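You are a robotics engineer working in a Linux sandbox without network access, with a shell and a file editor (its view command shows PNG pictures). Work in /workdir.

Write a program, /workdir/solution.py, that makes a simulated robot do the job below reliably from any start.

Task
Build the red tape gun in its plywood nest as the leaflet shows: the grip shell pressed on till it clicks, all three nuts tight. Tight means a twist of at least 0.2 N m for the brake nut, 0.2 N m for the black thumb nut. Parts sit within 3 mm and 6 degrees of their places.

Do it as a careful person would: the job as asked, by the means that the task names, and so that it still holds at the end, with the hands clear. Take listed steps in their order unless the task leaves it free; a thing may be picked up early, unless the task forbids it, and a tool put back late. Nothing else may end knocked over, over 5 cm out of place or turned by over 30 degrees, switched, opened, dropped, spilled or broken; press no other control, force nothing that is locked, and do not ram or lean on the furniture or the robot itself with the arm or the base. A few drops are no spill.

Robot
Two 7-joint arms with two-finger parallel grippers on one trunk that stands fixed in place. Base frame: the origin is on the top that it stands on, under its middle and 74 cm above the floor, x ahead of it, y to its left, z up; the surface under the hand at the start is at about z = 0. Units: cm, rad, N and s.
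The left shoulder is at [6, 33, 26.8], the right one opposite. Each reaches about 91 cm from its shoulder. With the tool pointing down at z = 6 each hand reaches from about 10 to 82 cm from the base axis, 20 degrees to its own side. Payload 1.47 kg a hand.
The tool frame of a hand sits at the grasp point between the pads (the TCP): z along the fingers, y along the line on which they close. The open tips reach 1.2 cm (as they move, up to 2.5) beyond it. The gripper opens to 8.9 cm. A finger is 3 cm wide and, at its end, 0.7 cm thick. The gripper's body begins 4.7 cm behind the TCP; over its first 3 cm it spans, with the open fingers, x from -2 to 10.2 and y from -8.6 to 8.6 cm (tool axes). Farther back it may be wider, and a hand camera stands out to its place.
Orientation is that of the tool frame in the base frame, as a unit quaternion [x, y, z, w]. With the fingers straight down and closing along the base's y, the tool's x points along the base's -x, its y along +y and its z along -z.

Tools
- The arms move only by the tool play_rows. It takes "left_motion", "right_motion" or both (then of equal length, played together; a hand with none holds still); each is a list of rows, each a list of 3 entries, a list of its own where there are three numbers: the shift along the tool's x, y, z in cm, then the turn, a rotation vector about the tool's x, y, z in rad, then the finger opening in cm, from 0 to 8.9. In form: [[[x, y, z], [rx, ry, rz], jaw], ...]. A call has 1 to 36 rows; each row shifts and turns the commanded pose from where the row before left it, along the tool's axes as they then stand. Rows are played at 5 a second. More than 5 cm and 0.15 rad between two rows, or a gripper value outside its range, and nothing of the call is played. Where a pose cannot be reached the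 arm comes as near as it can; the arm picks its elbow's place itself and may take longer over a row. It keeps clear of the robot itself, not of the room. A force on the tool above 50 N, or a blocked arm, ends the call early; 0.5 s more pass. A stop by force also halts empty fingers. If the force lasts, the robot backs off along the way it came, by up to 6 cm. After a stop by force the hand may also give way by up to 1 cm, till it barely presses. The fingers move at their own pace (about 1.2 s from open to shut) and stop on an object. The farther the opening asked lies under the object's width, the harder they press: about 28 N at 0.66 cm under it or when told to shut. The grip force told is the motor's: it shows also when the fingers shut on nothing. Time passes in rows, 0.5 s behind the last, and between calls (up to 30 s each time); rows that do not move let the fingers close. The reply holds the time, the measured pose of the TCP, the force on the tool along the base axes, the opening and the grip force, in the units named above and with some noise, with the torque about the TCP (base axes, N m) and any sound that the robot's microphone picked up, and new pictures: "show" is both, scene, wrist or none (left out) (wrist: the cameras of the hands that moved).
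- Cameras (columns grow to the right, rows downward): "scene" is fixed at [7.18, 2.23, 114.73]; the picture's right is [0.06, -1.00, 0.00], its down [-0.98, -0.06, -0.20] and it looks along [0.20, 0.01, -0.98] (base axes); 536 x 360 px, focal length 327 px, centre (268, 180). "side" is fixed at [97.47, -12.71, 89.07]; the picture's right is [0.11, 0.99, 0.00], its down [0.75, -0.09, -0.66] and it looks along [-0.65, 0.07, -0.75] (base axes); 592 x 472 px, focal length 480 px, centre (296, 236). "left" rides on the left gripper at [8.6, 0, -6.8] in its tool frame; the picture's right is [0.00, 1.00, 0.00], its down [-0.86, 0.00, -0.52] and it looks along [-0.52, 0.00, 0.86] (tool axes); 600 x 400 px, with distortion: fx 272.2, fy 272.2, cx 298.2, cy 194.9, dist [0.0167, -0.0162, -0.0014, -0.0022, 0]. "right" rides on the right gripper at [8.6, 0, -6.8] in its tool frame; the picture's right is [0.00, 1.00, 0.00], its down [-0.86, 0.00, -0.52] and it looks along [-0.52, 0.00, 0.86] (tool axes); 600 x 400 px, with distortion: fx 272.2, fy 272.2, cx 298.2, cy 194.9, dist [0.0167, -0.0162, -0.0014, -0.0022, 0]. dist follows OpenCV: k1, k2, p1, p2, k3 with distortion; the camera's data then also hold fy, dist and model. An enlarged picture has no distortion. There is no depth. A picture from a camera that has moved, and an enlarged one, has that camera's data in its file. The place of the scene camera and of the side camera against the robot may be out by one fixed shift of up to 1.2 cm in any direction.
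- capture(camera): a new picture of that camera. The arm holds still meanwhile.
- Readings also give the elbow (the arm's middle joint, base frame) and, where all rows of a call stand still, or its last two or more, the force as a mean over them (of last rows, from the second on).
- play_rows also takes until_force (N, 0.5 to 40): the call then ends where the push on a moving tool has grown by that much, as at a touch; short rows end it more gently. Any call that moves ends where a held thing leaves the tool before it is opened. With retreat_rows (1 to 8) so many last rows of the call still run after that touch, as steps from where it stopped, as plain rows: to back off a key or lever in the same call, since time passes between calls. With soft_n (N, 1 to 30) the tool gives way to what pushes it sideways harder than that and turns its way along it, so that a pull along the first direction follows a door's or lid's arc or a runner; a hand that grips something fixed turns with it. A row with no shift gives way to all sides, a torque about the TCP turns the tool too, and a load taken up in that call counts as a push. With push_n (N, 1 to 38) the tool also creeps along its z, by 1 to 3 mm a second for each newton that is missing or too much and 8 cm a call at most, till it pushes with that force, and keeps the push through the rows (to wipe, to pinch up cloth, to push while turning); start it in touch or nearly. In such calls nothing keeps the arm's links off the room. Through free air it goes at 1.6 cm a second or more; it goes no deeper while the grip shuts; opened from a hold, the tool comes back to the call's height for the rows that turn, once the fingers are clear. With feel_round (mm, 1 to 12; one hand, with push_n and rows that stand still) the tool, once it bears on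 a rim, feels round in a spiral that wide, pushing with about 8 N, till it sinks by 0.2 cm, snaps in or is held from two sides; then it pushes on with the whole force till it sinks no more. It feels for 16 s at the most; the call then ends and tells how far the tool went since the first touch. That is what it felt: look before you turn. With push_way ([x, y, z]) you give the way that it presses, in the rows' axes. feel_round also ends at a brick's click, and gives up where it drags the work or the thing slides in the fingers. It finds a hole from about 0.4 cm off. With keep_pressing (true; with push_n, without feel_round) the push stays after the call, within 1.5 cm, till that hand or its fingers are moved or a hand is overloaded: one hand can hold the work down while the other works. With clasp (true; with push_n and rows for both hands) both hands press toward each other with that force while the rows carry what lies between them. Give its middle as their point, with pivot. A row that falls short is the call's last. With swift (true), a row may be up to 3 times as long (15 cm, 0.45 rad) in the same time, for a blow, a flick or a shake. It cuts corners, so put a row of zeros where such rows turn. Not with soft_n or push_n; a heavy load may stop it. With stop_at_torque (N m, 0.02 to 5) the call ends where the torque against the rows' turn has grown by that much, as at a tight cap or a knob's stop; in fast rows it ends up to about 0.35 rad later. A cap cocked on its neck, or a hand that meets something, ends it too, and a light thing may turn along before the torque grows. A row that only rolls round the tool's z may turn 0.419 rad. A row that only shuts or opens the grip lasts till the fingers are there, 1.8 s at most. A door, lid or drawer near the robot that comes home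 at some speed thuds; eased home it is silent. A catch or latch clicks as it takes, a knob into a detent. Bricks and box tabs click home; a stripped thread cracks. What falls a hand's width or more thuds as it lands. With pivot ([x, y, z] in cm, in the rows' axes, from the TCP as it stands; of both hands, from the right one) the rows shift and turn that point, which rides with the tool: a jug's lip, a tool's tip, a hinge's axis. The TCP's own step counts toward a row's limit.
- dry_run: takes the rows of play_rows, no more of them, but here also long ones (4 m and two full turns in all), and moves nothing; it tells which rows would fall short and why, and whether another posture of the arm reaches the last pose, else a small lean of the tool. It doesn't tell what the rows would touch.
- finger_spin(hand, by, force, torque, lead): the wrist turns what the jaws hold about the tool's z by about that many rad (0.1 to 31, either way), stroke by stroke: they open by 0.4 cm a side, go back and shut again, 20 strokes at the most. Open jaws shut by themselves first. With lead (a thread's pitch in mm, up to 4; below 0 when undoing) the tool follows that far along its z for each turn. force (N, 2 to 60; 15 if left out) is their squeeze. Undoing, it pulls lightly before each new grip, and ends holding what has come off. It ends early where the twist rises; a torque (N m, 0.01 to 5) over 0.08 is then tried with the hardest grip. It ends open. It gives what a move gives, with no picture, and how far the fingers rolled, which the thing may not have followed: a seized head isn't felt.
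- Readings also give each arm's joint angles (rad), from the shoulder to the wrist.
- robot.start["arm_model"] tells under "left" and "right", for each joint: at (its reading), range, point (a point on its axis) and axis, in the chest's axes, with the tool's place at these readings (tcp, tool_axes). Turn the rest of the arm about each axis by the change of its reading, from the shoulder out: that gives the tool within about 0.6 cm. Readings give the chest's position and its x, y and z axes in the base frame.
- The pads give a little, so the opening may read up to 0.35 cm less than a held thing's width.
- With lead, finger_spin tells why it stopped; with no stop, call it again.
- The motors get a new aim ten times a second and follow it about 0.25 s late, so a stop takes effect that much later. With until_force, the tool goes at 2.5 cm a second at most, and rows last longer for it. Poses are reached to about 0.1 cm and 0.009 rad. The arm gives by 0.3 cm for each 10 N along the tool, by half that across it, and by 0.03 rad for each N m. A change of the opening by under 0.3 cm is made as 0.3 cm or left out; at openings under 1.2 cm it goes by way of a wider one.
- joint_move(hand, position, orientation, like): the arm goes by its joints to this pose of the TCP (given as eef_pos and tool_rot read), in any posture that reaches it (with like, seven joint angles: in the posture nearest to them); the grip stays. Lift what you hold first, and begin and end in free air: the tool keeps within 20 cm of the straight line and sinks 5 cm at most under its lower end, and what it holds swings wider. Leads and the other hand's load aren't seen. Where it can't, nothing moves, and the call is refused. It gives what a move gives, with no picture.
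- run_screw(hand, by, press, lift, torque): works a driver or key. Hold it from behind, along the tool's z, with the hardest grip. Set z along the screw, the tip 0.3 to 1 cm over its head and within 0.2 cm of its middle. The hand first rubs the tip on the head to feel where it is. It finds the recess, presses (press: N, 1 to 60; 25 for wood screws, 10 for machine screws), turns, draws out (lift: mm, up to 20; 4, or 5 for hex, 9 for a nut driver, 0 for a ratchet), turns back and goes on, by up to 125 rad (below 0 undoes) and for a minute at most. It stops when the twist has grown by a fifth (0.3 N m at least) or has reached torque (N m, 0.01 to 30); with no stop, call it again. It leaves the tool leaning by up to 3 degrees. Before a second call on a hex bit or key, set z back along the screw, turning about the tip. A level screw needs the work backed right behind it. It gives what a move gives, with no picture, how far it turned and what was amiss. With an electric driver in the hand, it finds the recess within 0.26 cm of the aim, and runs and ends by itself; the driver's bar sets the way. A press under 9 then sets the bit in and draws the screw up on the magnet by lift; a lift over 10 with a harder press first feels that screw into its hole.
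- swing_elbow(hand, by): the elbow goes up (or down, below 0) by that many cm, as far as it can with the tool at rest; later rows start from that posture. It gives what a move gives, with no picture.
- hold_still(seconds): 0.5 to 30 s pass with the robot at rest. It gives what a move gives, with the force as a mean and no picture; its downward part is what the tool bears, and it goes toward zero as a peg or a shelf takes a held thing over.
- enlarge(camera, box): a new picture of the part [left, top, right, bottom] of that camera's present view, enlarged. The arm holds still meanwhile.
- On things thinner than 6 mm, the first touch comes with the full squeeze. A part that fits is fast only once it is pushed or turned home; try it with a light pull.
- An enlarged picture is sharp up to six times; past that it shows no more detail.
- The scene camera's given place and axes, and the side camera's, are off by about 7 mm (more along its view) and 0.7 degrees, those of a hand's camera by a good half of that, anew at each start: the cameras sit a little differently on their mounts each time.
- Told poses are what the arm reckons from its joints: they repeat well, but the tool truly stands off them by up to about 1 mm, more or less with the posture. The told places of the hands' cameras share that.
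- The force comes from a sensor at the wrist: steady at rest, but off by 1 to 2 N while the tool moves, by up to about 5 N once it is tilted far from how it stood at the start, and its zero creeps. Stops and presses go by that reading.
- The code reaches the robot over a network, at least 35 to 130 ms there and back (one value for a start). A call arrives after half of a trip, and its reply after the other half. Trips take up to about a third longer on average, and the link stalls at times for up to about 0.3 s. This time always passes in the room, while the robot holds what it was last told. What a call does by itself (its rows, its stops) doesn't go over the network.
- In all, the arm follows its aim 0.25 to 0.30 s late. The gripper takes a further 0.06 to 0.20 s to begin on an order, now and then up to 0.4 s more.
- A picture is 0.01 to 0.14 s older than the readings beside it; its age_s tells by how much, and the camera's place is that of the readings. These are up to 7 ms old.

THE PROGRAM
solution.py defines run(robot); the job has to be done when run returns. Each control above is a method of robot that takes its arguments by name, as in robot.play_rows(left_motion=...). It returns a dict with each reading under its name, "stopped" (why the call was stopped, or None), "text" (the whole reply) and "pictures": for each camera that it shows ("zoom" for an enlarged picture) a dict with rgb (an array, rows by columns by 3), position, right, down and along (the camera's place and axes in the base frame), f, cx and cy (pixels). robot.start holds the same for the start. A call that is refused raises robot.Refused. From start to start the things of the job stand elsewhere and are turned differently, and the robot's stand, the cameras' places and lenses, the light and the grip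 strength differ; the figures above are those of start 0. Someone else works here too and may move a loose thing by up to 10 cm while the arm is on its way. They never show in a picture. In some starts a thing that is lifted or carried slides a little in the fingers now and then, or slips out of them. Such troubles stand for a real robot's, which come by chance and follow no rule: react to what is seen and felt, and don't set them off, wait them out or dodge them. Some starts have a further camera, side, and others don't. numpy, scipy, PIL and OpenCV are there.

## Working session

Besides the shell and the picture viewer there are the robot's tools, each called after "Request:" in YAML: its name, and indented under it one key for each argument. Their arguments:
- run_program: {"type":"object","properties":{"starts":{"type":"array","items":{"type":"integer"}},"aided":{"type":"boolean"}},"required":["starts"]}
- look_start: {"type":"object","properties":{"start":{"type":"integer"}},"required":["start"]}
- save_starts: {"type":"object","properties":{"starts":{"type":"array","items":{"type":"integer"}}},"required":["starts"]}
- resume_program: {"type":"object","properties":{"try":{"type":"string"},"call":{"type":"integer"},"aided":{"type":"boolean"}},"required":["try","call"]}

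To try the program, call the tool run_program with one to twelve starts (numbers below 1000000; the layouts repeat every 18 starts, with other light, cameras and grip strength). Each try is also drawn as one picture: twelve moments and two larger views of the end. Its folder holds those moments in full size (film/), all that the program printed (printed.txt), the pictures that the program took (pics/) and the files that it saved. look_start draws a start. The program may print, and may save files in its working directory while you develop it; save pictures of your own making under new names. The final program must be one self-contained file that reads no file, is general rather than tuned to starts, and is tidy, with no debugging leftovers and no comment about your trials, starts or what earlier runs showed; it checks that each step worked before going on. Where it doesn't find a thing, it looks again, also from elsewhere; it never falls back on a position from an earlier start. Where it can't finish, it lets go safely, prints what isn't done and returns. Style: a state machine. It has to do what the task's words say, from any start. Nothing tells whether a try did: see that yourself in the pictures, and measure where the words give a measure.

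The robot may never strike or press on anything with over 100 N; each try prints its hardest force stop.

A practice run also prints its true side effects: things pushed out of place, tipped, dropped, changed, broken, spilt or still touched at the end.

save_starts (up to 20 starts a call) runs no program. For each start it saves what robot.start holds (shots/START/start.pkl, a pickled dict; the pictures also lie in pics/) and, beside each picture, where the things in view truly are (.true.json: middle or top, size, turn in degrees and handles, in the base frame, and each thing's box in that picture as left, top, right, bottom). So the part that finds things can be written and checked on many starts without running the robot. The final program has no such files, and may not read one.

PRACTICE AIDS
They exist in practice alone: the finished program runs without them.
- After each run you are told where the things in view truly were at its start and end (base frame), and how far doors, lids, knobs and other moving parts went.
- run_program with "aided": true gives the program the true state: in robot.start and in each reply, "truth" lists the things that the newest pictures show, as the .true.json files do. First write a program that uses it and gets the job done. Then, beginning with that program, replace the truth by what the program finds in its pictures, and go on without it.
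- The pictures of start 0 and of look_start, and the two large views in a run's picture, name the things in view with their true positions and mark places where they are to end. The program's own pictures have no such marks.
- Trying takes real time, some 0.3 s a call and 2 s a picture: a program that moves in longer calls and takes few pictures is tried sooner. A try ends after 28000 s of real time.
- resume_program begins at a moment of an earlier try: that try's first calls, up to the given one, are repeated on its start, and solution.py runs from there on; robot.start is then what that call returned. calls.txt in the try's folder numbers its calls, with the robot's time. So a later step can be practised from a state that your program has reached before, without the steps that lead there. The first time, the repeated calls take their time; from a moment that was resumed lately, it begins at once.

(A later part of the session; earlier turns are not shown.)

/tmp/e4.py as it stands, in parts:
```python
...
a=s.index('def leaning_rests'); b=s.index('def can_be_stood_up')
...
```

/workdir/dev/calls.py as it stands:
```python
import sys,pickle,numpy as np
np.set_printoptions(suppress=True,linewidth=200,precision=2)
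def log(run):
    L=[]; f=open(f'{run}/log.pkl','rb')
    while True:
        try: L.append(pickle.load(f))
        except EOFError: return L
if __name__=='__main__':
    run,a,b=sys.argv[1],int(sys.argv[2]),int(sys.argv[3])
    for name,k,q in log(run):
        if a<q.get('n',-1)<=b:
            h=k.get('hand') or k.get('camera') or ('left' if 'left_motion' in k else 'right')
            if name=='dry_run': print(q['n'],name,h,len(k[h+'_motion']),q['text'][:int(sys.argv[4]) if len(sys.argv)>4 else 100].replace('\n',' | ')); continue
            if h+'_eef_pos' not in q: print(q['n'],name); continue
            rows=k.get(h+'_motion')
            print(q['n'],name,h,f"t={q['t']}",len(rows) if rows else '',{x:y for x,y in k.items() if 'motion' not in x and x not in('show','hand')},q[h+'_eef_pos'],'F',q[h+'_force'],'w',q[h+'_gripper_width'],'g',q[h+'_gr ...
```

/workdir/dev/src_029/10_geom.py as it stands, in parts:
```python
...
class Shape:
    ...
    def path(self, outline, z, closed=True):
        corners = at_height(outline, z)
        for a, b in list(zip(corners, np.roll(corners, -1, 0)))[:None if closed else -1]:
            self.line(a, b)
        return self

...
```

```bash
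cd /workdir; python - <<'EOF'
import sys; sys.path.insert(0,'dev')
from calls import log
for s in (18,44,28):
    L=log(f'runs/029_start{s}')
    print('==',s)
    last={}
    for name,k,q in L:
        for t in q.get('truth') or []:
            if 'nut' in t.get('name','') and t['centre'][2]>6:
                key=(t['name'],round(t['centre'][1]/3)); v=str({a:b for a,b in t.items() if a not in('box','size','name','handles')})
                if last.get(key)!=v: print(q['n'],key,v[:200]); last[key]=v
L=log('runs/029_start18')
for name,k,q in L:
    if name=='finger_spin': print(q['n'],k,q['text'][:1200],'\n')
    if q.get('n',0)>506: break
EOF
grep -h TORQUE runs/029_*/out.txt | python -c "
import sys,numpy as np
for l in sys.stdin:
    p=[x for x in l.split() if ':' in x]; a=np.array([[float(y) for y in x.split(':')] for x in p]); z=float(l.split('zero')[1].split()[0])
    c=np.polyfit(-a[2:,0],a[2:,1]+z,1); print(l[7:22],z,len(a),'slope %.2f icpt %.2f'%tuple(c), 'sd %.3f'%np.std(a[2:,1]+z-np.polyval(c,-a[2:,0])))
"
```

```text
== 18
459 ('black thumb nut', -15) {'centre': [15.7, -45.7, 7.8], 'yaw': -65.0, 'tilt': 0, 'foot_top_z': [7.0, 8.5]}
474 ('black thumb nut', 3) {'centre': [14.0, 8.7, 7.8], 'yaw': 38.0, 'tilt': 0, 'foot_top_z': [7.0, 8.5]}
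476 ('black thumb nut', -4) {'centre': [37.9, -11.4, 10.6], 'yaw': -15.0, 'tilt': 0, 'foot_top_z': [9.8, 11.3]}
478 ('black thumb nut', -4) {'centre': [37.9, -11.4, 10.6], 'yaw': -15.0, 'tilt': 0, 'foot_top_z': [9.8, 11.4]}
479 ('black thumb nut', -4) {'centre': [37.9, -11.3, 9.9], 'yaw': -14.0, 'tilt': 0, 'foot_top_z': [9.1, 10.6]}
480 ('black thumb nut', -4) {'centre': [37.9, -11.3, 9.3], 'yaw': -15.0, 'tilt': 0, 'foot_top_z': [8.6, 10.1]}
482 ('black thumb nut', -4) {'centre': [37.9, -11.4, 9.3], 'yaw': -15.0, 'tilt': 0, 'foot_top_z': [8.6, 10.1]}
483 ('black thumb nut', -4) {'centre': [38.0, -11.4, 8.9], 'yaw': -15.0, 'tilt': 0, 'foot_top_z': [8.2, 9.7]}
484 ('black thumb nut', -4) {'centre': [38.0, -11.4, 8.6], 'yaw': -15.0, 'tilt': 0, 'foot_top_z': [7.8, 9.4]}
485 ('black thumb nut', -4) {'centre': [37.8, -11.5, 8.0], 'yaw': -15.0, 'tilt': 0, 'foot_top_z': [7.3, 8.8]}
488 ('black thumb nut', -4) {'centre': [37.9, -11.5, 8.0], 'yaw': -15.0, 'tilt': 0, 'foot_top_z': [7.3, 8.8]}
499 ('black thumb nut', -4) {'centre': [37.8, -11.4, 7.8], 'yaw': 44.0, 'tilt': 0, 'foot_top_z': [7.0, 8.5]}
501 ('black thumb nut', -4) {'centre': [37.8, -11.4, 7.5], 'yaw': 174.0, 'tilt': 0, 'foot_top_z': [6.7, 8.3]}
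503 ('black thumb nut', -4) {'centre': [37.9, -11.5, 7.4], 'yaw': -36.0, 'tilt': 0, 'foot_top_z': [6.7, 8.2]}
519 ('black thumb nut', -18) {'centre': [37.2, -55.4, 7.8], 'yaw': -158.0, 'tilt': 0, 'foot_top_z': [7.0, 8.5]}
521 ('black thumb nut', -7) {'centre': [39.8, -21.3, 10.6], 'yaw': 180.0, 'tilt': 2, 'foot_top_z': [9.7, 11.4]}
523 ('black thumb nut', -7) {'centre': [39.8, -21.3, 10.6], 'yaw': 180.0, 'tilt': 2, 'foot_top_z': [9.8, 11.4]}
524 ('black thumb nut', -7) {'centre': [39.7, -21.3, 9.8], 'yaw': -180.0, 'tilt': 1, 'foot_top_z': [9.0, 10.5]}
525 ('black thumb nut', -7) {'centre': [39.7, -21.3, 9.3], 'yaw': -180.0, 'tilt': 1, 'foot_top_z': [8.5, 10.1]}
528 ('black thumb nut', -7) {'centre': [39.8, -21.3, 8.9], 'yaw': -180.0, 'tilt': 1, 'foot_top_z': [8.1, 9.7]}
529 ('black thumb nut', -7) {'centre': [39.8, -21.3, 8.6], 'yaw': -180.0, 'tilt': 1, 'foot_top_z': [7.8, 9.4]}
530 ('black thumb nut', -7) {'centre': [39.7, -21.3, 8.0], 'yaw': -180.0, 'tilt': 0, 'foot_top_z': [7.3, 8.8]}
544 ('black thumb nut', -7) {'centre': [39.6, -21.2, 7.7], 'yaw': 169.0, 'tilt': 0, 'foot_top_z': [7.0, 8.5]}
544 ('black thumb nut', -4) {'centre': [37.9, -11.4, 7.4], 'yaw': -36.0, 'tilt': 0, 'foot_top_z': [6.7, 8.2]}
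546 ('black thumb nut', -7) {'centre': [39.6, -21.2, 7.5], 'yaw': -32.0, 'tilt': 0, 'foot_top_z': [6.7, 8.2]}
548 ('black thumb nut', -7) {'centre': [39.7, -21.3, 7.4], 'yaw': 167.0, 'tilt': 0, 'foot_top_z': [6.7, 8.2]}
548 ('black thumb nut', -4) {'centre': [37.8, -11.5, 7.4], 'yaw': -36.0, 'tilt': 0, 'foot_top_z': [6.7, 8.2]}
624 ('black thumb nut', -7) {'centre': [39.6, -21.3, 7.4], 'yaw': 167.0, 'tilt': 0, 'foot_top_z': [6.7, 8.2]}
624 ('black thumb nut', -4) {'centre': [37.8, -11.5, 7.5], 'yaw': -36.0, 'tilt': 0, 'foot_top_z': [6.7, 8.2]}
626 ('black thumb nut', -4) {'centre': [37.8, -11.5, 7.4], 'yaw': -36.0, 'tilt': 0, 'foot_top_z': [6.7, 8.2]}
627 ('black thumb nut', -4) {'centre': [37.8, -11.5, 7.5], 'yaw': -36.0, 'tilt': 0, 'foot_top_z': [6.7, 8.2]}
682 ('black thumb nut', -7) {'centre': [39.7, -21.3, 7.4], 'yaw': 167.0, 'tilt': 0, 'foot_top_z': [6.7, 8.2]}
684 ('black thumb nut', -4) {'centre': [37.8, -11.5, 7.5], 'yaw': -35.0, 'tilt': 0, 'foot_top_z': [6.7, 8.2]}
730 ('brake nut', -17) {'centre': [51.0, -50.5, 7.7], 'yaw': -79.0, 'tilt': 0, 'foot_top_z': [7.0, 8.5]}
732 ('brake nut', -6) {'centre': [31.4, -17.8, 11.8], 'yaw': -30.0, 'tilt': 1, 'foot_top_z': [11.0, 12.6]}
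734 ('brake nut', -6) {'centre': [31.5, -17.8, 11.8], 'yaw': -30.0, 'tilt': 1, 'foot_top_z': [11.0, 12.6]}
735 ('brake nut', -6) {'centre': [31.5, -17.8, 11.0], 'yaw': -29.0, 'tilt': 0, 'foot_top_z': [10.2, 11.8]}
736 ('brake nut', -6) {'centre': [31.5, -17.8, 10.4], 'yaw': -29.0, 'tilt': 0, 'foot_top_z': [9.7, 11.2]}
739 ('brake nut', -6) {'centre': [31.5, -17.8, 10.1], 'yaw': -30.0, 'tilt': 0, 'foot_top_z': [9.3, 10.8]}
740 ('brake nut', -6) {'centre': [31.5, -17.7, 9.1], 'yaw': -30.0, 'tilt': 0, 'foot_top_z': [8.3, 9.9]}
742 ('brake nut', -6) {'centre': [31.5, -17.8, 8.7], 'yaw': -30.0, 'tilt': 0, 'foot_top_z': [7.9, 9.4]}
742 ('black thumb nut', -4) {'centre': [37.9, -11.5, 7.5], 'yaw': -35.0, 'tilt': 0, 'foot_top_z': [6.7, 8.2]}
754 ('brake nut', -6) {'centre': [31.5, -17.7, 8.3], 'yaw': -81.0, 'tilt': 0, 'foot_top_z': [7.5, 9.0]}
754 ('black thumb nut', -7) {'centre': [39.6, -21.4, 7.4], 'yaw': 166.0, 'tilt': 0, 'foot_top_z': [6.7, 8.2]}
754 ('black thumb nut', -4) {'centre': [37.9, -11.6, 7.5], 'yaw': -36.0, 'tilt': 0, 'foot_top_z': [6.7, 8.2]}
756 ('brake nut', -6) {'centre': [31.5, -17.8, 8.0], 'yaw': 100.0, 'tilt': 0, 'foot_top_z': [7.2, 8.7]}
756 ('black thumb nut', -7) {'centre': [39.7, -21.4, 7.4], 'yaw': 167.0, 'tilt': 0, 'foot_top_z': [6.7, 8.2]}
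758 ('brake nut', -6) {'centre': [31.5, -17.7, 7.9], 'yaw': -48.0, 'tilt': 0, 'foot_top_z': [7.2, 8.7]}
758 ('black thumb nut', -7) {'centre': [39.8, -21.2, 7.4], 'yaw': 167.0, 'tilt': 0, 'foot_top_z': [6.7, 8.2]}
758 ('black thumb nut', -4) {'centre': [37.9, -11.5, 7.5], 'yaw': -35.0, 'tilt': 0, 'foot_top_z': [6.7, 8.2]}
771 ('brake nut', -6) {'centre': [31.5, -17.7, 7.9], 'yaw': -49.0, 'tilt': 0, 'foot_top_z': [7.2, 8.7]}
771 ('black thumb nut', -7) {'centre': [39.7, -21.3, 7.4], 'yaw': 167.0, 'tilt': 0, 'foot_top_z': [6.7, 8.2]}
771 ('black thumb nut', -4) {'centre': [37.9, -11.5, 7.5], 'yaw': -36.0, 'tilt': 0, 'foot_top_z': [6.7, 8.2]}
772 ('black thumb nut', -7) {'centre': [39.6, -21.3, 7.4], 'yaw': 167.0, 'tilt': 0, 'foot_top_z': [6.7, 8.2]}
773 ('brake nut', -6) {'centre': [31.4, -17.7, 7.9], 'yaw': -50.0, 'tilt': 0, 'foot_top_z': [7.2, 8.7]}
773 ('black thumb nut', -7) {'centre': [39.6, -21.4, 7.4], 'yaw': 166.0, 'tilt': 0, 'foot_top_z': [6.7, 8.2]}
775 ('black thumb nut', -4) {'centre': [37.9, -11.5, 7.5], 'yaw': -37.0, 'tilt': 0, 'foot_top_z': [6.7, 8.2]}
781 ('black thumb nut', -4) {'centre': [37.9, -11.5, 7.5], 'yaw': -38.0, 'tilt': 0, 'foot_top_z': [6.7, 8.2]}
784 ('black thumb nut', -7) {'centre': [39.6, -21.3, 7.4], 'yaw': 166.0, 'tilt': 0, 'foot_top_z': [6.7, 8.2]}
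788 ('black thumb nut', -4) {'centre': [37.9, -11.5, 7.5], 'yaw': -39.0, 'tilt': 0, 'foot_top_z': [6.7, 8.2]}
799 ('black thumb nut', -4) {'centre': [37.9, -11.5, 7.5], 'yaw': -40.0, 'tilt': 0, 'foot_top_z': [6.7, 8.2]}
806 ('brake nut', -6) {'centre': [31.4, -17.7, 7.9], 'yaw': -49.0, 'tilt': 0, 'foot_top_z': [7.2, 8.7]}
806 ('black thumb nut', -7) {'centre': [39.6, -21.4, 7.4], 'yaw': 166.0, 'tilt': 0, 'foot_top_z': [6.7, 8.2]}
807 ('brake nut', -6) {'centre': [31.4, -17.7, 7.9], 'yaw': -50.0, 'tilt': 0, 'foot_top_z': [7.2, 8.7]}
811 ('black thumb nut', -7) {'centre': [39.6, -21.4, 7.4], 'yaw': 165.0, 'tilt': 0, 'foot_top_z': [6.7, 8.2]}
813 ('black thumb nut', -7) {'centre': [39.6, -21.4, 7.4], 'yaw': 164.0, 'tilt': 0, 'foot_top_z': [6.7, 8.2]}
816 ('brake nut', -6) {'centre': [31.4, -17.7, 7.9], 'yaw': -49.0, 'tilt': 0, 'foot_top_z': [7.2, 8.7]}
816 ('black thumb nut', -7) {'centre': [39.6, -21.4, 7.4], 'yaw': 163.0, 'tilt': 0, 'foot_top_z': [6.7, 8.2]}
819 ('black thumb nut', -7) {'centre': [39.6, -21.4, 7.4], 'yaw': 162.0, 'tilt': 0, 'foot_top_z': [6.7, 8.2]}
820 ('black thumb nut', -7) {'centre': [39.6, -21.3, 7.4], 'yaw': 162.0, 'tilt': 0, 'foot_top_z': [6.7, 8.2]}
822 ('black thumb nut', -7) {'centre': [39.6, -21.3, 7.4], 'yaw': 161.0, 'tilt': 0, 'foot_top_z': [6.7, 8.2]}
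825 ('black thumb nut', -7) {'centre': [39.6, -21.3, 7.4], 'yaw': 160.0, 'tilt': 0, 'foot_top_z': [6.7, 8.2]}
828 ('black thumb nut', -7) {'centre': [39.6, -21.3, 7.4], 'yaw': 159.0, 'tilt': 0, 'foot_top_z': [6.7, 8.2]}
830 ('brake nut', -6) {'centre': [31.4, -17.6, 7.9], 'yaw': -49.0, 'tilt': 0, 'foot_top_z': [7.2, 8.7]}
831 ('black thumb nut', -7) {'centre': [39.6, -21.3, 7.4], 'yaw': 158.0, 'tilt': 0, 'foot_top_z': [6.7, 8.2]}
834 ('black thumb nut', -7) {'centre': [39.6, -21.3, 7.4], 'yaw': 157.0, 'tilt': 0, 'foot_top_z': [6.7, 8.2]}
843 ('brake nut', -6) {'centre': [31.4, -17.7, 7.9], 'yaw': -49.0, 'tilt': 0, 'foot_top_z': [7.2, 8.7]}
843 ('black thumb nut', -4) {'centre': [37.9, -11.5, 7.5], 'yaw': -39.0, 'tilt': 0, 'foot_top_z': [6.7, 8.2]}
846 ('black thumb nut', -4) {'centre': [37.9, -11.5, 7.5], 'yaw': -40.0, 'tilt': 0, 'foot_top_z': [6.7, 8.2]}
848 ('brake nut', -6) {'centre': [31.4, -17.7, 7.9], 'yaw': -50.0, 'tilt': 0, 'foot_top_z': [7.2, 8.7]}
849 ('black thumb nut', -7) {'centre': [39.6, -21.4, 7.4], 'yaw': 157.0, 'tilt': 0, 'foot_top_z': [6.7, 8.2]}
856 ('brake nut', -6) {'centre': [31.4, -17.7, 7.9], 'yaw': -51.0, 'tilt': 0, 'foot_top_z': [7.2, 8.7]}
860 ('brake nut', -6) {'centre': [31.4, -17.7, 7.9], 'yaw': -52.0, 'tilt': 0, 'foot_top_z': [7.2, 8.7]}
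864 ('brake nut', -6) {'centre': [31.4, -17.7, 7.9], 'yaw': -53.0, 'tilt': 0, 'foot_top_z': [7.2, 8.7]}
866 ('black thumb nut', -4) {'centre': [37.9, -11.6, 7.5], 'yaw': -40.0, 'tilt': 0, 'foot_top_z': [6.7, 8.2]}
868 ('brake nut', -6) {'centre': [31.4, -17.7, 7.9], 'yaw': -54.0, 'tilt': 0, 'foot_top_z': [7.2, 8.7]}
872 ('brake nut', -6) {'centre': [31.4, -17.7, 7.9], 'yaw': -55.0, 'tilt': 0, 'foot_top_z': [7.2, 8.7]}
== 44
847 ('black thumb nut', 1) {'centre': [48.5, 2.5, 7.8], 'yaw': -17.0, 'tilt': 0, 'foot_top_z': [7.0, 8.5]}
849 ('black thumb nut', 13) {'centre': [32.9, 38.4, 10.7], 'yaw': 30.0, 'tilt': 0, 'foot_top_z': [9.9, 11.4]}
850 ('black thumb nut', 13) {'centre': [33.0, 38.4, 10.7], 'yaw': 30.0, 'tilt': 0, 'foot_top_z': [9.9, 11.4]}
852 ('black thumb nut', 13) {'centre': [33.0, 38.4, 9.9], 'yaw': 30.0, 'tilt': 0, 'foot_top_z': [9.2, 10.7]}
853 ('black thumb nut', 13) {'centre': [33.0, 38.4, 9.4], 'yaw': 30.0, 'tilt': 0, 'foot_top_z': [8.6, 10.1]}
856 ('black thumb nut', 13) {'centre': [33.0, 38.4, 8.9], 'yaw': 30.0, 'tilt': 0, 'foot_top_z': [8.2, 9.7]}
857 ('black thumb nut', 13) {'centre': [33.0, 38.4, 8.6], 'yaw': 30.0, 'tilt': 0, 'foot_top_z': [7.8, 9.3]}
858 ('black thumb nut', 13) {'centre': [32.8, 38.5, 8.0], 'yaw': 30.0, 'tilt': 0, 'foot_top_z': [7.3, 8.8]}
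872 ('black thumb nut', 13) {'centre': [32.9, 38.6, 7.7], 'yaw': 9.0, 'tilt': 0, 'foot_top_z': [7.0, 8.5]}
874 ('black thumb nut', 13) {'centre': [32.9, 38.6, 7.5], 'yaw': -172.0, 'tilt': 0, 'foot_top_z': [6.7, 8.2]}
876 ('black thumb nut', 13) {'centre': [32.9, 38.5, 7.4], 'yaw': 12.0, 'tilt': 0, 'foot_top_z': [6.7, 8.2]}
892 ('black thumb nut', -1) {'centre': [15.8, -2.5, 7.8], 'yaw': -45.0, 'tilt': 0, 'foot_top_z': [7.0, 8.5]}
894 ('black thumb nut', 10) {'centre': [34.7, 28.6, 10.8], 'yaw': 30.0, 'tilt': 0, 'foot_top_z': [10.0, 11.5]}
897 ('black thumb nut', 10) {'centre': [34.7, 28.8, 9.9], 'yaw': 30.0, 'tilt': 0, 'foot_top_z': [9.1, 10.6]}
898 ('black thumb nut', 10) {'centre': [34.7, 28.8, 9.4], 'yaw': 31.0, 'tilt': 0, 'foot_top_z': [8.6, 10.1]}
901 ('black thumb nut', 10) {'centre': [34.7, 28.7, 9.0], 'yaw': 31.0, 'tilt': 1, 'foot_top_z': [8.2, 9.7]}
902 ('black thumb nut', 10) {'centre': [34.7, 28.7, 8.0], 'yaw': 30.0, 'tilt': 0, 'foot_top_z': [7.3, 8.8]}
902 ('black thumb nut', 13) {'centre': [32.9, 38.5, 7.5], 'yaw': 12.0, 'tilt': 0, 'foot_top_z': [6.7, 8.2]}
905 ('black thumb nut', 13) {'centre': [32.9, 38.5, 7.4], 'yaw': 12.0, 'tilt': 0, 'foot_top_z': [6.7, 8.2]}
916 ('black thumb nut', 10) {'centre': [34.7, 28.8, 7.7], 'yaw': 19.0, 'tilt': 0, 'foot_top_z': [7.0, 8.5]}
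916 ('black thumb nut', 13) {'centre': [32.9, 38.6, 7.4], 'yaw': 11.0, 'tilt': 0, 'foot_top_z': [6.7, 8.2]}
918 ('black thumb nut', 10) {'centre': [34.7, 28.8, 7.5], 'yaw': -160.0, 'tilt': 0, 'foot_top_z': [6.7, 8.2]}
920 ('black thumb nut', 10) {'centre': [34.7, 28.8, 7.4], 'yaw': 10.0, 'tilt': 0, 'foot_top_z': [6.7, 8.2]}
920 ('black thumb nut', 13) {'centre': [32.9, 38.6, 7.4], 'yaw': 12.0, 'tilt': 0, 'foot_top_z': [6.7, 8.2]}
996 ('black thumb nut', 10) {'centre': [34.7, 28.8, 7.4], 'yaw': 9.0, 'tilt': 0, 'foot_top_z': [6.7, 8.2]}
996 ('black thumb nut', 13) {'centre': [32.9, 38.6, 7.5], 'yaw': 12.0, 'tilt': 0, 'foot_top_z': [6.7, 8.2]}
1099 ('black thumb nut', 10) {'centre': [34.6, 28.7, 7.4], 'yaw': 9.0, 'tilt': 0, 'foot_top_z': [6.7, 8.2]}
1099 ('black thumb nut', 13) {'centre': [32.8, 38.5, 7.5], 'yaw': 11.0, 'tilt': 0, 'foot_top_z': [6.7, 8.2]}
1170 ('brake nut', 6) {'centre': [38.2, 16.5, 7.8], 'yaw': 9.0, 'tilt': 0, 'foot_top_z': [7.0, 8.5]}
1171 ('brake nut', 6) {'centre': [38.2, 16.5, 7.7], 'yaw': 9.0, 'tilt': 0, 'foot_top_z': [7.0, 8.5]}
1172 ('brake nut', 11) {'centre': [26.5, 32.4, 11.7], 'yaw': 30.0, 'tilt': 0, 'foot_top_z': [11.0, 12.5]}
1173 ('brake nut', 11) {'centre': [26.5, 32.4, 11.7], 'yaw': 30.0, 'tilt': 0, 'foot_top_z': [10.9, 12.4]}
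1174 ('brake nut', 11) {'centre': [26.5, 32.4, 11.7], 'yaw': 30.0, 'tilt': 0, 'foot_top_z': [11.0, 12.5]}
1175 ('brake nut', 11) {'centre': [26.4, 32.4, 11.0], 'yaw': 30.0, 'tilt': 1, 'foot_top_z': [10.2, 11.8]}
1176 ('brake nut', 11) {'centre': [26.4, 32.4, 10.4], 'yaw': 30.0, 'tilt': 1, 'foot_top_z': [9.7, 11.2]}
1179 ('brake nut', 11) {'centre': [26.4, 32.4, 10.0], 'yaw': 30.0, 'tilt': 0, 'foot_top_z': [9.3, 10.8]}
1180 ('brake nut', 11) {'centre': [26.4, 32.4, 9.0], 'yaw': 30.0, 'tilt': 0, 'foot_top_z': [8.3, 9.8]}
1182 ('brake nut', 11) {'centre': [26.4, 32.4, 8.7], 'yaw': 30.0, 'tilt': 0, 'foot_top_z': [7.9, 9.4]}
1194 ('brake nut', 11) {'centre': [26.4, 32.3, 8.3], 'yaw': 21.0, 'tilt': 0, 'foot_top_z': [7.6, 9.1]}
1196 ('brake nut', 11) {'centre': [26.4, 32.3, 8.0], 'yaw': -159.0, 'tilt': 0, 'foot_top_z': [7.2, 8.8]}
1196 ('black thumb nut', 13) {'centre': [32.9, 38.5, 7.5], 'yaw': 11.0, 'tilt': 0, 'foot_top_z': [6.7, 8.2]}
1198 ('brake nut', 11) {'centre': [26.5, 32.3, 7.9], 'yaw': 10.0, 'tilt': 0, 'foot_top_z': [7.2, 8.7]}
1198 ('black thumb nut', 10) {'centre': [34.7, 28.8, 7.4], 'yaw': 10.0, 'tilt': 0, 'foot_top_z': [6.7, 8.2]}
1198 ('black thumb nut', 13) {'centre': [32.9, 38.6, 7.5], 'yaw': 12.0, 'tilt': 0, 'foot_top_z': [6.7, 8.2]}
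1211 ('brake nut', 11) {'centre': [26.5, 32.3, 7.9], 'yaw': 9.0, 'tilt': 0, 'foot_top_z': [7.2, 8.7]}
1211 ('black thumb nut', 10) {'centre': [34.7, 28.7, 7.4], 'yaw': 9.0, 'tilt': 0, 'foot_top_z': [6.7, 8.2]}
1211 ('black thumb nut', 13) {'centre': [32.9, 38.5, 7.5], 'yaw': 11.0, 'tilt': 0, 'foot_top_z': [6.7, 8.2]}
1213 ('black thumb nut', 13) {'centre': [32.9, 38.5, 7.5], 'yaw': 12.0, 'tilt': 0, 'foot_top_z': [6.7, 8.2]}
1214 ('black thumb nut', 10) {'centre': [34.6, 28.7, 7.4], 'yaw': 9.0, 'tilt': 0, 'foot_top_z': [6.7, 8.2]}
1214 ('black thumb nut', 13) {'centre': [32.9, 38.5, 7.5], 'yaw': 11.0, 'tilt': 0, 'foot_top_z': [6.7, 8.2]}
1215 ('brake nut', 11) {'centre': [26.4, 32.3, 7.9], 'yaw': 9.0, 'tilt': 0, 'foot_top_z': [7.2, 8.7]}
1215 ('black thumb nut', 10) {'centre': [34.6, 28.6, 7.4], 'yaw': 9.0, 'tilt': 0, 'foot_top_z': [6.7, 8.2]}
< truncated lines 142-193 >
...8.1], 'yaw': 165.0, 'tilt': 1, 'foot_top_z': [7.3, 8.8]}
506 ('black thumb nut', -2) {'centre': [37.9, -6.6, 8.0], 'yaw': 165.0, 'tilt': 0, 'foot_top_z': [7.3, 8.8]}
517 ('black thumb nut', -2) {'centre': [37.8, -6.5, 7.8], 'yaw': 175.0, 'tilt': 0, 'foot_top_z': [7.0, 8.5]}
519 ('black thumb nut', -2) {'centre': [37.9, -6.6, 7.5], 'yaw': -5.0, 'tilt': 0, 'foot_top_z': [6.8, 8.3]}
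521 ('black thumb nut', -2) {'centre': [37.9, -6.5, 7.4], 'yaw': 112.0, 'tilt': 0, 'foot_top_z': [6.7, 8.2]}
537 ('black thumb nut', -16) {'centre': [41.5, -46.9, 7.8], 'yaw': -78.0, 'tilt': 0, 'foot_top_z': [7.1, 8.6]}
538 ('black thumb nut', -16) {'centre': [41.5, -46.9, 7.8], 'yaw': -78.0, 'tilt': 0, 'foot_top_z': [7.0, 8.5]}
539 ('black thumb nut', -5) {'centre': [39.9, -16.3, 10.6], 'yaw': -31.0, 'tilt': 0, 'foot_top_z': [9.8, 11.3]}
542 ('black thumb nut', -5) {'centre': [39.9, -16.3, 9.9], 'yaw': -30.0, 'tilt': 0, 'foot_top_z': [9.1, 10.6]}
543 ('black thumb nut', -5) {'centre': [39.8, -16.4, 9.4], 'yaw': -30.0, 'tilt': 0, 'foot_top_z': [8.6, 10.1]}
545 ('black thumb nut', -5) {'centre': [39.9, -16.4, 9.4], 'yaw': -30.0, 'tilt': 0, 'foot_top_z': [8.6, 10.1]}
546 ('black thumb nut', -5) {'centre': [39.8, -16.3, 8.9], 'yaw': -30.0, 'tilt': 0, 'foot_top_z': [8.2, 9.7]}
547 ('black thumb nut', -5) {'centre': [39.8, -16.3, 8.0], 'yaw': -30.0, 'tilt': 0, 'foot_top_z': [7.3, 8.8]}
561 ('black thumb nut', -5) {'centre': [39.8, -16.3, 7.8], 'yaw': -10.0, 'tilt': 0, 'foot_top_z': [7.0, 8.5]}
561 ('black thumb nut', -2) {'centre': [38.0, -6.5, 7.4], 'yaw': 112.0, 'tilt': 0, 'foot_top_z': [6.7, 8.2]}
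563 ('black thumb nut', -5) {'centre': [39.6, -16.3, 7.5], 'yaw': 170.0, 'tilt': 0, 'foot_top_z': [6.8, 8.3]}
563 ('black thumb nut', -2) {'centre': [37.9, -6.5, 7.4], 'yaw': 112.0, 'tilt': 0, 'foot_top_z': [6.7, 8.2]}
565 ('black thumb nut', -5) {'centre': [39.7, -16.4, 7.4], 'yaw': -51.0, 'tilt': 0, 'foot_top_z': [6.7, 8.2]}
565 ('black thumb nut', -2) {'centre': [37.9, -6.6, 7.4], 'yaw': 112.0, 'tilt': 0, 'foot_top_z': [6.7, 8.2]}
593 ('black thumb nut', -5) {'centre': [39.7, -16.3, 7.4], 'yaw': -51.0, 'tilt': 0, 'foot_top_z': [6.7, 8.2]}
593 ('black thumb nut', -2) {'centre': [37.9, -6.5, 7.4], 'yaw': 112.0, 'tilt': 0, 'foot_top_z': [6.7, 8.2]}
597 ('black thumb nut', -5) {'centre': [39.8, -16.3, 7.4], 'yaw': -51.0, 'tilt': 0, 'foot_top_z': [6.7, 8.2]}
686 ('black thumb nut', -2) {'centre': [37.9, -6.5, 7.4], 'yaw': 113.0, 'tilt': 0, 'foot_top_z': [6.7, 8.2]}
718 ('black thumb nut', -2) {'centre': [37.9, -6.5, 7.5], 'yaw': 113.0, 'tilt': 0, 'foot_top_z': [6.7, 8.2]}
795 ('brake nut', -6) {'centre': [24.8, -18.8, 7.8], 'yaw': -176.0, 'tilt': 0, 'foot_top_z': [7.1, 8.6]}
796 ('brake nut', -6) {'centre': [24.8, -18.8, 7.8], 'yaw': -176.0, 'tilt': 0, 'foot_top_z': [7.0, 8.5]}
797 ('brake nut', -4) {'centre': [31.6, -12.8, 11.8], 'yaw': 106.0, 'tilt': 1, 'foot_top_z': [11.0, 12.5]}
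798 ('brake nut', -4) {'centre': [31.5, -12.8, 11.8], 'yaw': 106.0, 'tilt': 1, 'foot_top_z': [11.0, 12.6]}
800 ('brake nut', -4) {'centre': [31.6, -12.8, 11.1], 'yaw': 106.0, 'tilt': 0, 'foot_top_z': [10.3, 11.8]}
801 ('brake nut', -4) {'centre': [31.6, -12.8, 10.6], 'yaw': 106.0, 'tilt': 0, 'foot_top_z': [9.8, 11.3]}
804 ('brake nut', -4) {'centre': [31.5, -12.7, 10.2], 'yaw': 106.0, 'tilt': 0, 'foot_top_z': [9.4, 10.9]}
805 ('brake nut', -4) {'centre': [31.6, -12.8, 9.2], 'yaw': 106.0, 'tilt': 0, 'foot_top_z': [8.4, 9.9]}
807 ('brake nut', -4) {'centre': [31.6, -12.8, 8.7], 'yaw': 106.0, 'tilt': 0, 'foot_top_z': [7.9, 9.4]}
819 ('brake nut', -4) {'centre': [31.6, -12.7, 8.3], 'yaw': 115.0, 'tilt': 0, 'foot_top_z': [7.6, 9.1]}
819 ('black thumb nut', -5) {'centre': [39.8, -16.3, 7.4], 'yaw': -52.0, 'tilt': 0, 'foot_top_z': [6.7, 8.2]}
819 ('black thumb nut', -2) {'centre': [38.0, -6.5, 7.5], 'yaw': 112.0, 'tilt': 0, 'foot_top_z': [6.7, 8.2]}
821 ('brake nut', -4) {'centre': [31.6, -12.7, 8.0], 'yaw': -54.0, 'tilt': 0, 'foot_top_z': [7.3, 8.8]}
821 ('black thumb nut', -5) {'centre': [39.8, -16.3, 7.4], 'yaw': -51.0, 'tilt': 0, 'foot_top_z': [6.7, 8.2]}
823 ('brake nut', -4) {'centre': [31.5, -12.7, 7.9], 'yaw': 84.0, 'tilt': 0, 'foot_top_z': [7.2, 8.7]}
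823 ('black thumb nut', -5) {'centre': [39.7, -16.2, 7.4], 'yaw': -51.0, 'tilt': 0, 'foot_top_z': [6.7, 8.2]}
823 ('black thumb nut', -2) {'centre': [37.9, -6.4, 7.5], 'yaw': 113.0, 'tilt': 0, 'foot_top_z': [6.7, 8.2]}
836 ('brake nut', -4) {'centre': [31.6, -12.7, 7.9], 'yaw': 84.0, 'tilt': 0, 'foot_top_z': [7.2, 8.7]}
836 ('black thumb nut', -5) {'centre': [39.8, -16.3, 7.4], 'yaw': -51.0, 'tilt': 0, 'foot_top_z': [6.7, 8.2]}
836 ('black thumb nut', -2) {'centre': [38.0, -6.5, 7.4], 'yaw': 112.0, 'tilt': 0, 'foot_top_z': [6.7, 8.2]}
840 ('black thumb nut', -2) {'centre': [38.0, -6.5, 7.4], 'yaw': 111.0, 'tilt': 0, 'foot_top_z': [6.7, 8.2]}
842 ('black thumb nut', -2) {'centre': [38.0, -6.5, 7.4], 'yaw': 110.0, 'tilt': 0, 'foot_top_z': [6.7, 8.2]}
845 ('black thumb nut', -2) {'centre': [38.0, -6.5, 7.4], 'yaw': 109.0, 'tilt': 0, 'foot_top_z': [6.7, 8.2]}
848 ('black thumb nut', -2) {'centre': [38.0, -6.5, 7.4], 'yaw': 108.0, 'tilt': 0, 'foot_top_z': [6.7, 8.2]}
851 ('black thumb nut', -2) {'centre': [38.0, -6.5, 7.4], 'yaw': 107.0, 'tilt': 0, 'foot_top_z': [6.7, 8.2]}
855 ('black thumb nut', -2) {'centre': [38.0, -6.5, 7.4], 'yaw': 106.0, 'tilt': 0, 'foot_top_z': [6.7, 8.2]}
859 ('black thumb nut', -2) {'centre': [38.0, -6.5, 7.4], 'yaw': 105.0, 'tilt': 0, 'foot_top_z': [6.7, 8.2]}
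864 ('black thumb nut', -2) {'centre': [38.0, -6.5, 7.4], 'yaw': 104.0, 'tilt': 0, 'foot_top_z': [6.7, 8.2]}
885 ('black thumb nut', -5) {'centre': [39.8, -16.3, 7.4], 'yaw': -52.0, 'tilt': 0, 'foot_top_z': [6.7, 8.2]}
894 ('black thumb nut', -5) {'centre': [39.8, -16.3, 7.4], 'yaw': -53.0, 'tilt': 0, 'foot_top_z': [6.7, 8.2]}
895 ('black thumb nut', -5) {'centre': [39.8, -16.4, 7.4], 'yaw': -53.0, 'tilt': 0, 'foot_top_z': [6.7, 8.2]}
896 ('black thumb nut', -5) {'centre': [39.7, -16.4, 7.4], 'yaw': -53.0, 'tilt': 0, 'foot_top_z': [6.7, 8.2]}
898 ('black thumb nut', -5) {'centre': [39.8, -16.3, 7.4], 'yaw': -53.0, 'tilt': 0, 'foot_top_z': [6.7, 8.2]}
900 ('black thumb nut', -5) {'centre': [39.7, -16.4, 7.4], 'yaw': -54.0, 'tilt': 0, 'foot_top_z': [6.7, 8.2]}
901 ('black thumb nut', -5) {'centre': [39.7, -16.3, 7.4], 'yaw': -54.0, 'tilt': 0, 'foot_top_z': [6.7, 8.2]}
902 ('black thumb nut', -5) {'centre': [39.8, -16.3, 7.4], 'yaw': -54.0, 'tilt': 0, 'foot_top_z': [6.7, 8.2]}
904 ('brake nut', -4) {'centre': [31.5, -12.7, 7.9], 'yaw': 84.0, 'tilt': 0, 'foot_top_z': [7.2, 8.7]}
904 ('black thumb nut', -5) {'centre': [39.7, -16.3, 7.4], 'yaw': -55.0, 'tilt': 0, 'foot_top_z': [6.7, 8.2]}
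905 ('brake nut', -4) {'centre': [31.6, -12.7, 7.9], 'yaw': 84.0, 'tilt': 0, 'foot_top_z': [7.2, 8.7]}
910 ('black thumb nut', -5) {'centre': [39.8, -16.3, 7.4], 'yaw': -54.0, 'tilt': 0, 'foot_top_z': [6.7, 8.2]}
913 ('black thumb nut', -5) {'centre': [39.8, -16.4, 7.4], 'yaw': -54.0, 'tilt': 0, 'foot_top_z': [6.7, 8.2]}
914 ('brake nut', -4) {'centre': [31.5, -12.7, 7.9], 'yaw': 83.0, 'tilt': 0, 'foot_top_z': [7.2, 8.7]}
914 ('black thumb nut', -5) {'centre': [39.7, -16.4, 7.4], 'yaw': -55.0, 'tilt': 0, 'foot_top_z': [6.7, 8.2]}
914 ('black thumb nut', -2) {'centre': [38.0, -6.6, 7.4], 'yaw': 104.0, 'tilt': 0, 'foot_top_z': [6.7, 8.2]}
915 ('brake nut', -4) {'centre': [31.6, -12.7, 7.9], 'yaw': 83.0, 'tilt': 0, 'foot_top_z': [7.2, 8.7]}
915 ('black thumb nut', -2) {'centre': [38.0, -6.5, 7.4], 'yaw': 104.0, 'tilt': 0, 'foot_top_z': [6.7, 8.2]}
916 ('black thumb nut', -2) {'centre': [38.0, -6.6, 7.4], 'yaw': 104.0, 'tilt': 0, 'foot_top_z': [6.7, 8.2]}
917 ('black thumb nut', -2) {'centre': [38.0, -6.5, 7.4], 'yaw': 104.0, 'tilt': 0, 'foot_top_z': [6.7, 8.2]}
918 ('brake nut', -4) {'centre': [31.6, -12.7, 7.9], 'yaw': 82.0, 'tilt': 0, 'foot_top_z': [7.2, 8.7]}
918 ('black thumb nut', -2) {'centre': [38.0, -6.6, 7.4], 'yaw': 104.0, 'tilt': 0, 'foot_top_z': [6.7, 8.2]}
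919 ('black thumb nut', -5) {'centre': [39.8, -16.4, 7.4], 'yaw': -54.0, 'tilt': 0, 'foot_top_z': [6.7, 8.2]}
919 ('black thumb nut', -2) {'centre': [38.0, -6.5, 7.4], 'yaw': 104.0, 'tilt': 0, 'foot_top_z': [6.7, 8.2]}
920 ('black thumb nut', -5) {'centre': [39.7, -16.4, 7.4], 'yaw': -55.0, 'tilt': 0, 'foot_top_z': [6.7, 8.2]}
920 ('black thumb nut', -2) {'centre': [38.0, -6.6, 7.4], 'yaw': 104.0, 'tilt': 0, 'foot_top_z': [6.7, 8.2]}
921 ('brake nut', -4) {'centre': [31.6, -12.7, 7.9], 'yaw': 81.0, 'tilt': 0, 'foot_top_z': [7.2, 8.7]}
921 ('black thumb nut', -2) {'centre': [38.0, -6.5, 7.4], 'yaw': 104.0, 'tilt': 0, 'foot_top_z': [6.7, 8.2]}
922 ('black thumb nut', -5) {'centre': [39.8, -16.4, 7.4], 'yaw': -54.0, 'tilt': 0, 'foot_top_z': [6.7, 8.2]}
923 ('black thumb nut', -5) {'centre': [39.7, -16.4, 7.4], 'yaw': -55.0, 'tilt': 0, 'foot_top_z': [6.7, 8.2]}
923 ('black thumb nut', -2) {'centre': [38.0, -6.6, 7.4], 'yaw': 104.0, 'tilt': 0, 'foot_top_z': [6.7, 8.2]}
924 ('brake nut', -4) {'centre': [31.5, -12.7, 7.9], 'yaw': 80.0, 'tilt': 0, 'foot_top_z': [7.2, 8.7]}
928 ('brake nut', -4) {'centre': [31.6, -12.7, 7.9], 'yaw': 80.0, 'tilt': 0, 'foot_top_z': [7.2, 8.7]}
928 ('black thumb nut', -2) {'centre': [38.0, -6.5, 7.4], 'yaw': 104.0, 'tilt': 0, 'foot_top_z': [6.7, 8.2]}
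929 ('brake nut', -4) {'centre': [31.6, -12.7, 7.9], 'yaw': 79.0, 'tilt': 0, 'foot_top_z': [7.2, 8.7]}
929 ('black thumb nut', -5) {'centre': [39.7, -16.4, 7.4], 'yaw': -54.0, 'tilt': 0, 'foot_top_z': [6.7, 8.2]}
930 ('black thumb nut', -5) {'centre': [39.7, -16.4, 7.5], 'yaw': -55.0, 'tilt': 0, 'foot_top_z': [6.7, 8.2]}
931 ('brake nut', -4) {'centre': [31.5, -12.7, 7.9], 'yaw': 79.0, 'tilt': 0, 'foot_top_z': [7.2, 8.7]}
931 ('black thumb nut', -5) {'centre': [39.7, -16.4, 7.4], 'yaw': -55.0, 'tilt': 0, 'foot_top_z': [6.7, 8.2]}
931 ('black thumb nut', -2) {'centre': [38.0, -6.6, 7.4], 'yaw': 103.0, 'tilt': 0, 'foot_top_z': [6.7, 8.2]}
932 ('brake nut', -4) {'centre': [31.6, -12.7, 7.9], 'yaw': 79.0, 'tilt': 0, 'foot_top_z': [7.2, 8.7]}
932 ('black thumb nut', -5) {'centre': [39.7, -16.4, 7.4], 'yaw': -54.0, 'tilt': 0, 'foot_top_z': [6.7, 8.2]}
932 ('black thumb nut', -2) {'centre': [38.0, -6.6, 7.4], 'yaw': 104.0, 'tilt': 0, 'foot_top_z': [6.7, 8.2]}
933 ('brake nut', -4) {'centre': [31.5, -12.7, 7.9], 'yaw': 79.0, 'tilt': 0, 'foot_top_z': [7.2, 8.7]}
933 ('black thumb nut', -5) {'centre': [39.7, -16.4, 7.4], 'yaw': -55.0, 'tilt': 0, 'foot_top_z': [6.7, 8.2]}
933 ('black thumb nut', -2) {'centre': [38.0, -6.6, 7.4], 'yaw': 103.0, 'tilt': 0, 'foot_top_z': [6.7, 8.2]}
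934 ('black thumb nut', -2) {'centre': [38.0, -6.6, 7.4], 'yaw': 104.0, 'tilt': 0, 'foot_top_z': [6.7, 8.2]}
935 ('black thumb nut', -2) {'centre': [38.0, -6.6, 7.4], 'yaw': 103.0, 'tilt': 0, 'foot_top_z': [6.7, 8.2]}
936 ('brake nut', -4) {'centre': [31.5, -12.7, 7.9], 'yaw': 78.0, 'tilt': 0, 'foot_top_z': [7.2, 8.7]}
936 ('black thumb nut', -2) {'centre': [37.9, -6.6, 7.4], 'yaw': 103.0, 'tilt': 0, 'foot_top_z': [6.7, 8.2]}
937 ('black thumb nut', -2) {'centre': [38.0, -6.6, 7.4], 'yaw': 103.0, 'tilt': 0, 'foot_top_z': [6.7, 8.2]}
938 ('black thumb nut', -2) {'centre': [38.0, -6.6, 7.4], 'yaw': 104.0, 'tilt': 0, 'foot_top_z': [6.7, 8.2]}
939 ('brake nut', -4) {'centre': [31.5, -12.8, 7.9], 'yaw': 78.0, 'tilt': 0, 'foot_top_z': [7.2, 8.7]}
939 ('black thumb nut', -2) {'centre': [37.9, -6.6, 7.4], 'yaw': 103.0, 'tilt': 0, 'foot_top_z': [6.7, 8.2]}
940 ('black thumb nut', -2) {'centre': [38.0, -6.6, 7.4], 'yaw': 103.0, 'tilt': 0, 'foot_top_z': [6.7, 8.2]}
941 ('black thumb nut', -2) {'centre': [38.0, -6.6, 7.4], 'yaw': 104.0, 'tilt': 0, 'foot_top_z': [6.7, 8.2]}
942 ('black thumb nut', -2) {'centre': [38.0, -6.6, 7.4], 'yaw': 103.0, 'tilt': 0, 'foot_top_z': [6.7, 8.2]}
499 {'hand': 'right', 'by': 20.0, 'force': 20.0, 'torque': 0.32, 'lead': 1.0} t: 932.1
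left_eef_pos: [22.02, 74.01, 35.99]
left_tool_rot: [0.98, -0.2, -0.001, -0.001]
left_force: [1.1, -0.9, -0.9]
left_mean force: [1.13, -0.85, -0.83]
left_torque: [0.12, 0.17, 0.01]
left_gripper_width: 2.05
left_grip_force: 0.0
left_joint angles: [0.03, -0.293, -1.049, 1.794, -0.255, 1.499, -1.386]
left_elbow: [0.21, 37.7, 55.62]
right_eef_pos: [37.93, -11.53, 10.02]
right_tool_rot: [0.861, -0.508, -0.004, 0.002]
right_force: [0.3, -0.1, 0.1]
right_mean force: [0.17, -0.08, 0.19]
right_torque: [-0.01, 0.04, 0.0]
right_gripper_width: 3.88
right_grip_force: 0.0
right_joint angles: [2.19, 0.874, -1.676, 2.436, 1.012, 1.127, 0.915]
right_elbow: [-2.58, -12.0, 46.01]
chest position: [0.0, -0.01, 26.81]
chest axes: [[1.0, 0.0, 0.0], [0.0, 1.0, 0.0], [0.0, 0.0, 1.0]]
fingers rolled: 17.802
strokes: 7 

501 {'hand': 'right', 'by': 20.0, 'force': 20.0, 'torque': 0.32, 'lead': 1.0} t: 996.1
left_eef_pos: [22.02, 74.01, 35.99]
left_tool_rot: [0.98, -0.2, -0.001, -0.001]
left_force: [1.1, -0.9, -0.8]
left_mean force: [1.16, -0.96, -0.77]
left_torque: [0.12, 0.16, 0.01]
left_gripper_width: 2.05
left_grip_force: 0.0
left_joint angles: [0.03, -0.293, -1.049, 1.794, -0.255, 1.499, -1.386]
left_elbow: [0.21, 37.7, 55.62]
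right_eef_pos: [37.93, -11.47, 9.85]
right_tool_rot: [-0.563, 0.826, 0.002, 0.008]
right_force: [0.3, 0.0, -0.1]
right_mean force: [0.3, -0.14, 0.1]
right_torque: [-0.01, 0.05, 0.0]
right_gripper_width: 3.88
right_grip_force: 0.0
right_joint angles: [2.196, 0.951, -1.686, 2.449, 1.084, 1.164, 1.752]
right_elbow: [-3.5, -10.89, 44.31]
chest position: [0.0, -0.01, 26.81]
chest axes: [[1.0, 0.0, 0.0], [0.0, 1.0, 0.0], [0.0, 0.0, 1.0]]
fingers rolled: 16.581
strokes: 6 

503 {'hand': 'right', 'by': 20.0, 'force': 20.0, 'torque': 0.32, 'lead': 1.0} t: 1025.2
left_eef_pos: [22.02, 74.01, 35.99]
left_tool_rot: [0.98, -0.2, -0.001, -0.001]
left_force: [1.2, -0.8, -0.7]
left_mean force: [1.18, -0.89, -0.75]
left_torque: [0.11, 0.18, 0.01]
left_gripper_width: 2.05
left_grip_force: 0.1
left_joint angles: [0.03, -0.291, -1.049, 1.794, -0.255, 1.499, -1.386]
left_elbow: [0.21, 37.7, 55.62]
right_eef_pos: [37.92, -11.46, 9.81]
right_tool_rot: [0.762, -0.647, -0.002, 0.0]
right_force: [0.2, -0.3, -0.1]
right_mean force: [0.43, -0.14, 0.11]
right_torque: [0.03, 0.03, 0.0]
right_gripper_width: 3.88
right_grip_force: 0.0
right_joint angles: [2.236, 0.642, -1.663, 2.466, 0.834, 0.941, 1.382]
right_elbow: [-0.5, -16.3, 50.61]
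chest position: [0.0, -0.01, 26.81]
chest axes: [[1.0, 0.0, 0.0], [0.0, 1.0, 0.0], [0.0, 0.0, 1.0]]
fingers rolled: 2.775
strokes: 3
stopped: the twist at the wrist rose to the torque asked for 

black thumb nut 0.03 30 slope -0.02 icpt 0.22 sd 0.053
black thumb nut 0.06 30 slope 0.57 icpt 0.18 sd 0.084
brake nut zero  0.0 30 slope 0.35 icpt 0.15 sd 0.044
black thumb nut 0.01 30 slope 0.07 icpt 0.17 sd 0.032
black thumb nut 0.06 30 slope 1.30 icpt 0.03 sd 0.078
brake nut zero  -0.01 30 slope -0.19 icpt 0.21 sd 0.039
black thumb nut -0.11 22 slope 1.07 icpt 0.10 sd 0.044
black thumb nut -0.03 30 slope 1.29 icpt 0.02 sd 0.050
brake nut zero  -0.02 30 slope 0.65 icpt 0.10 sd 0.035
```

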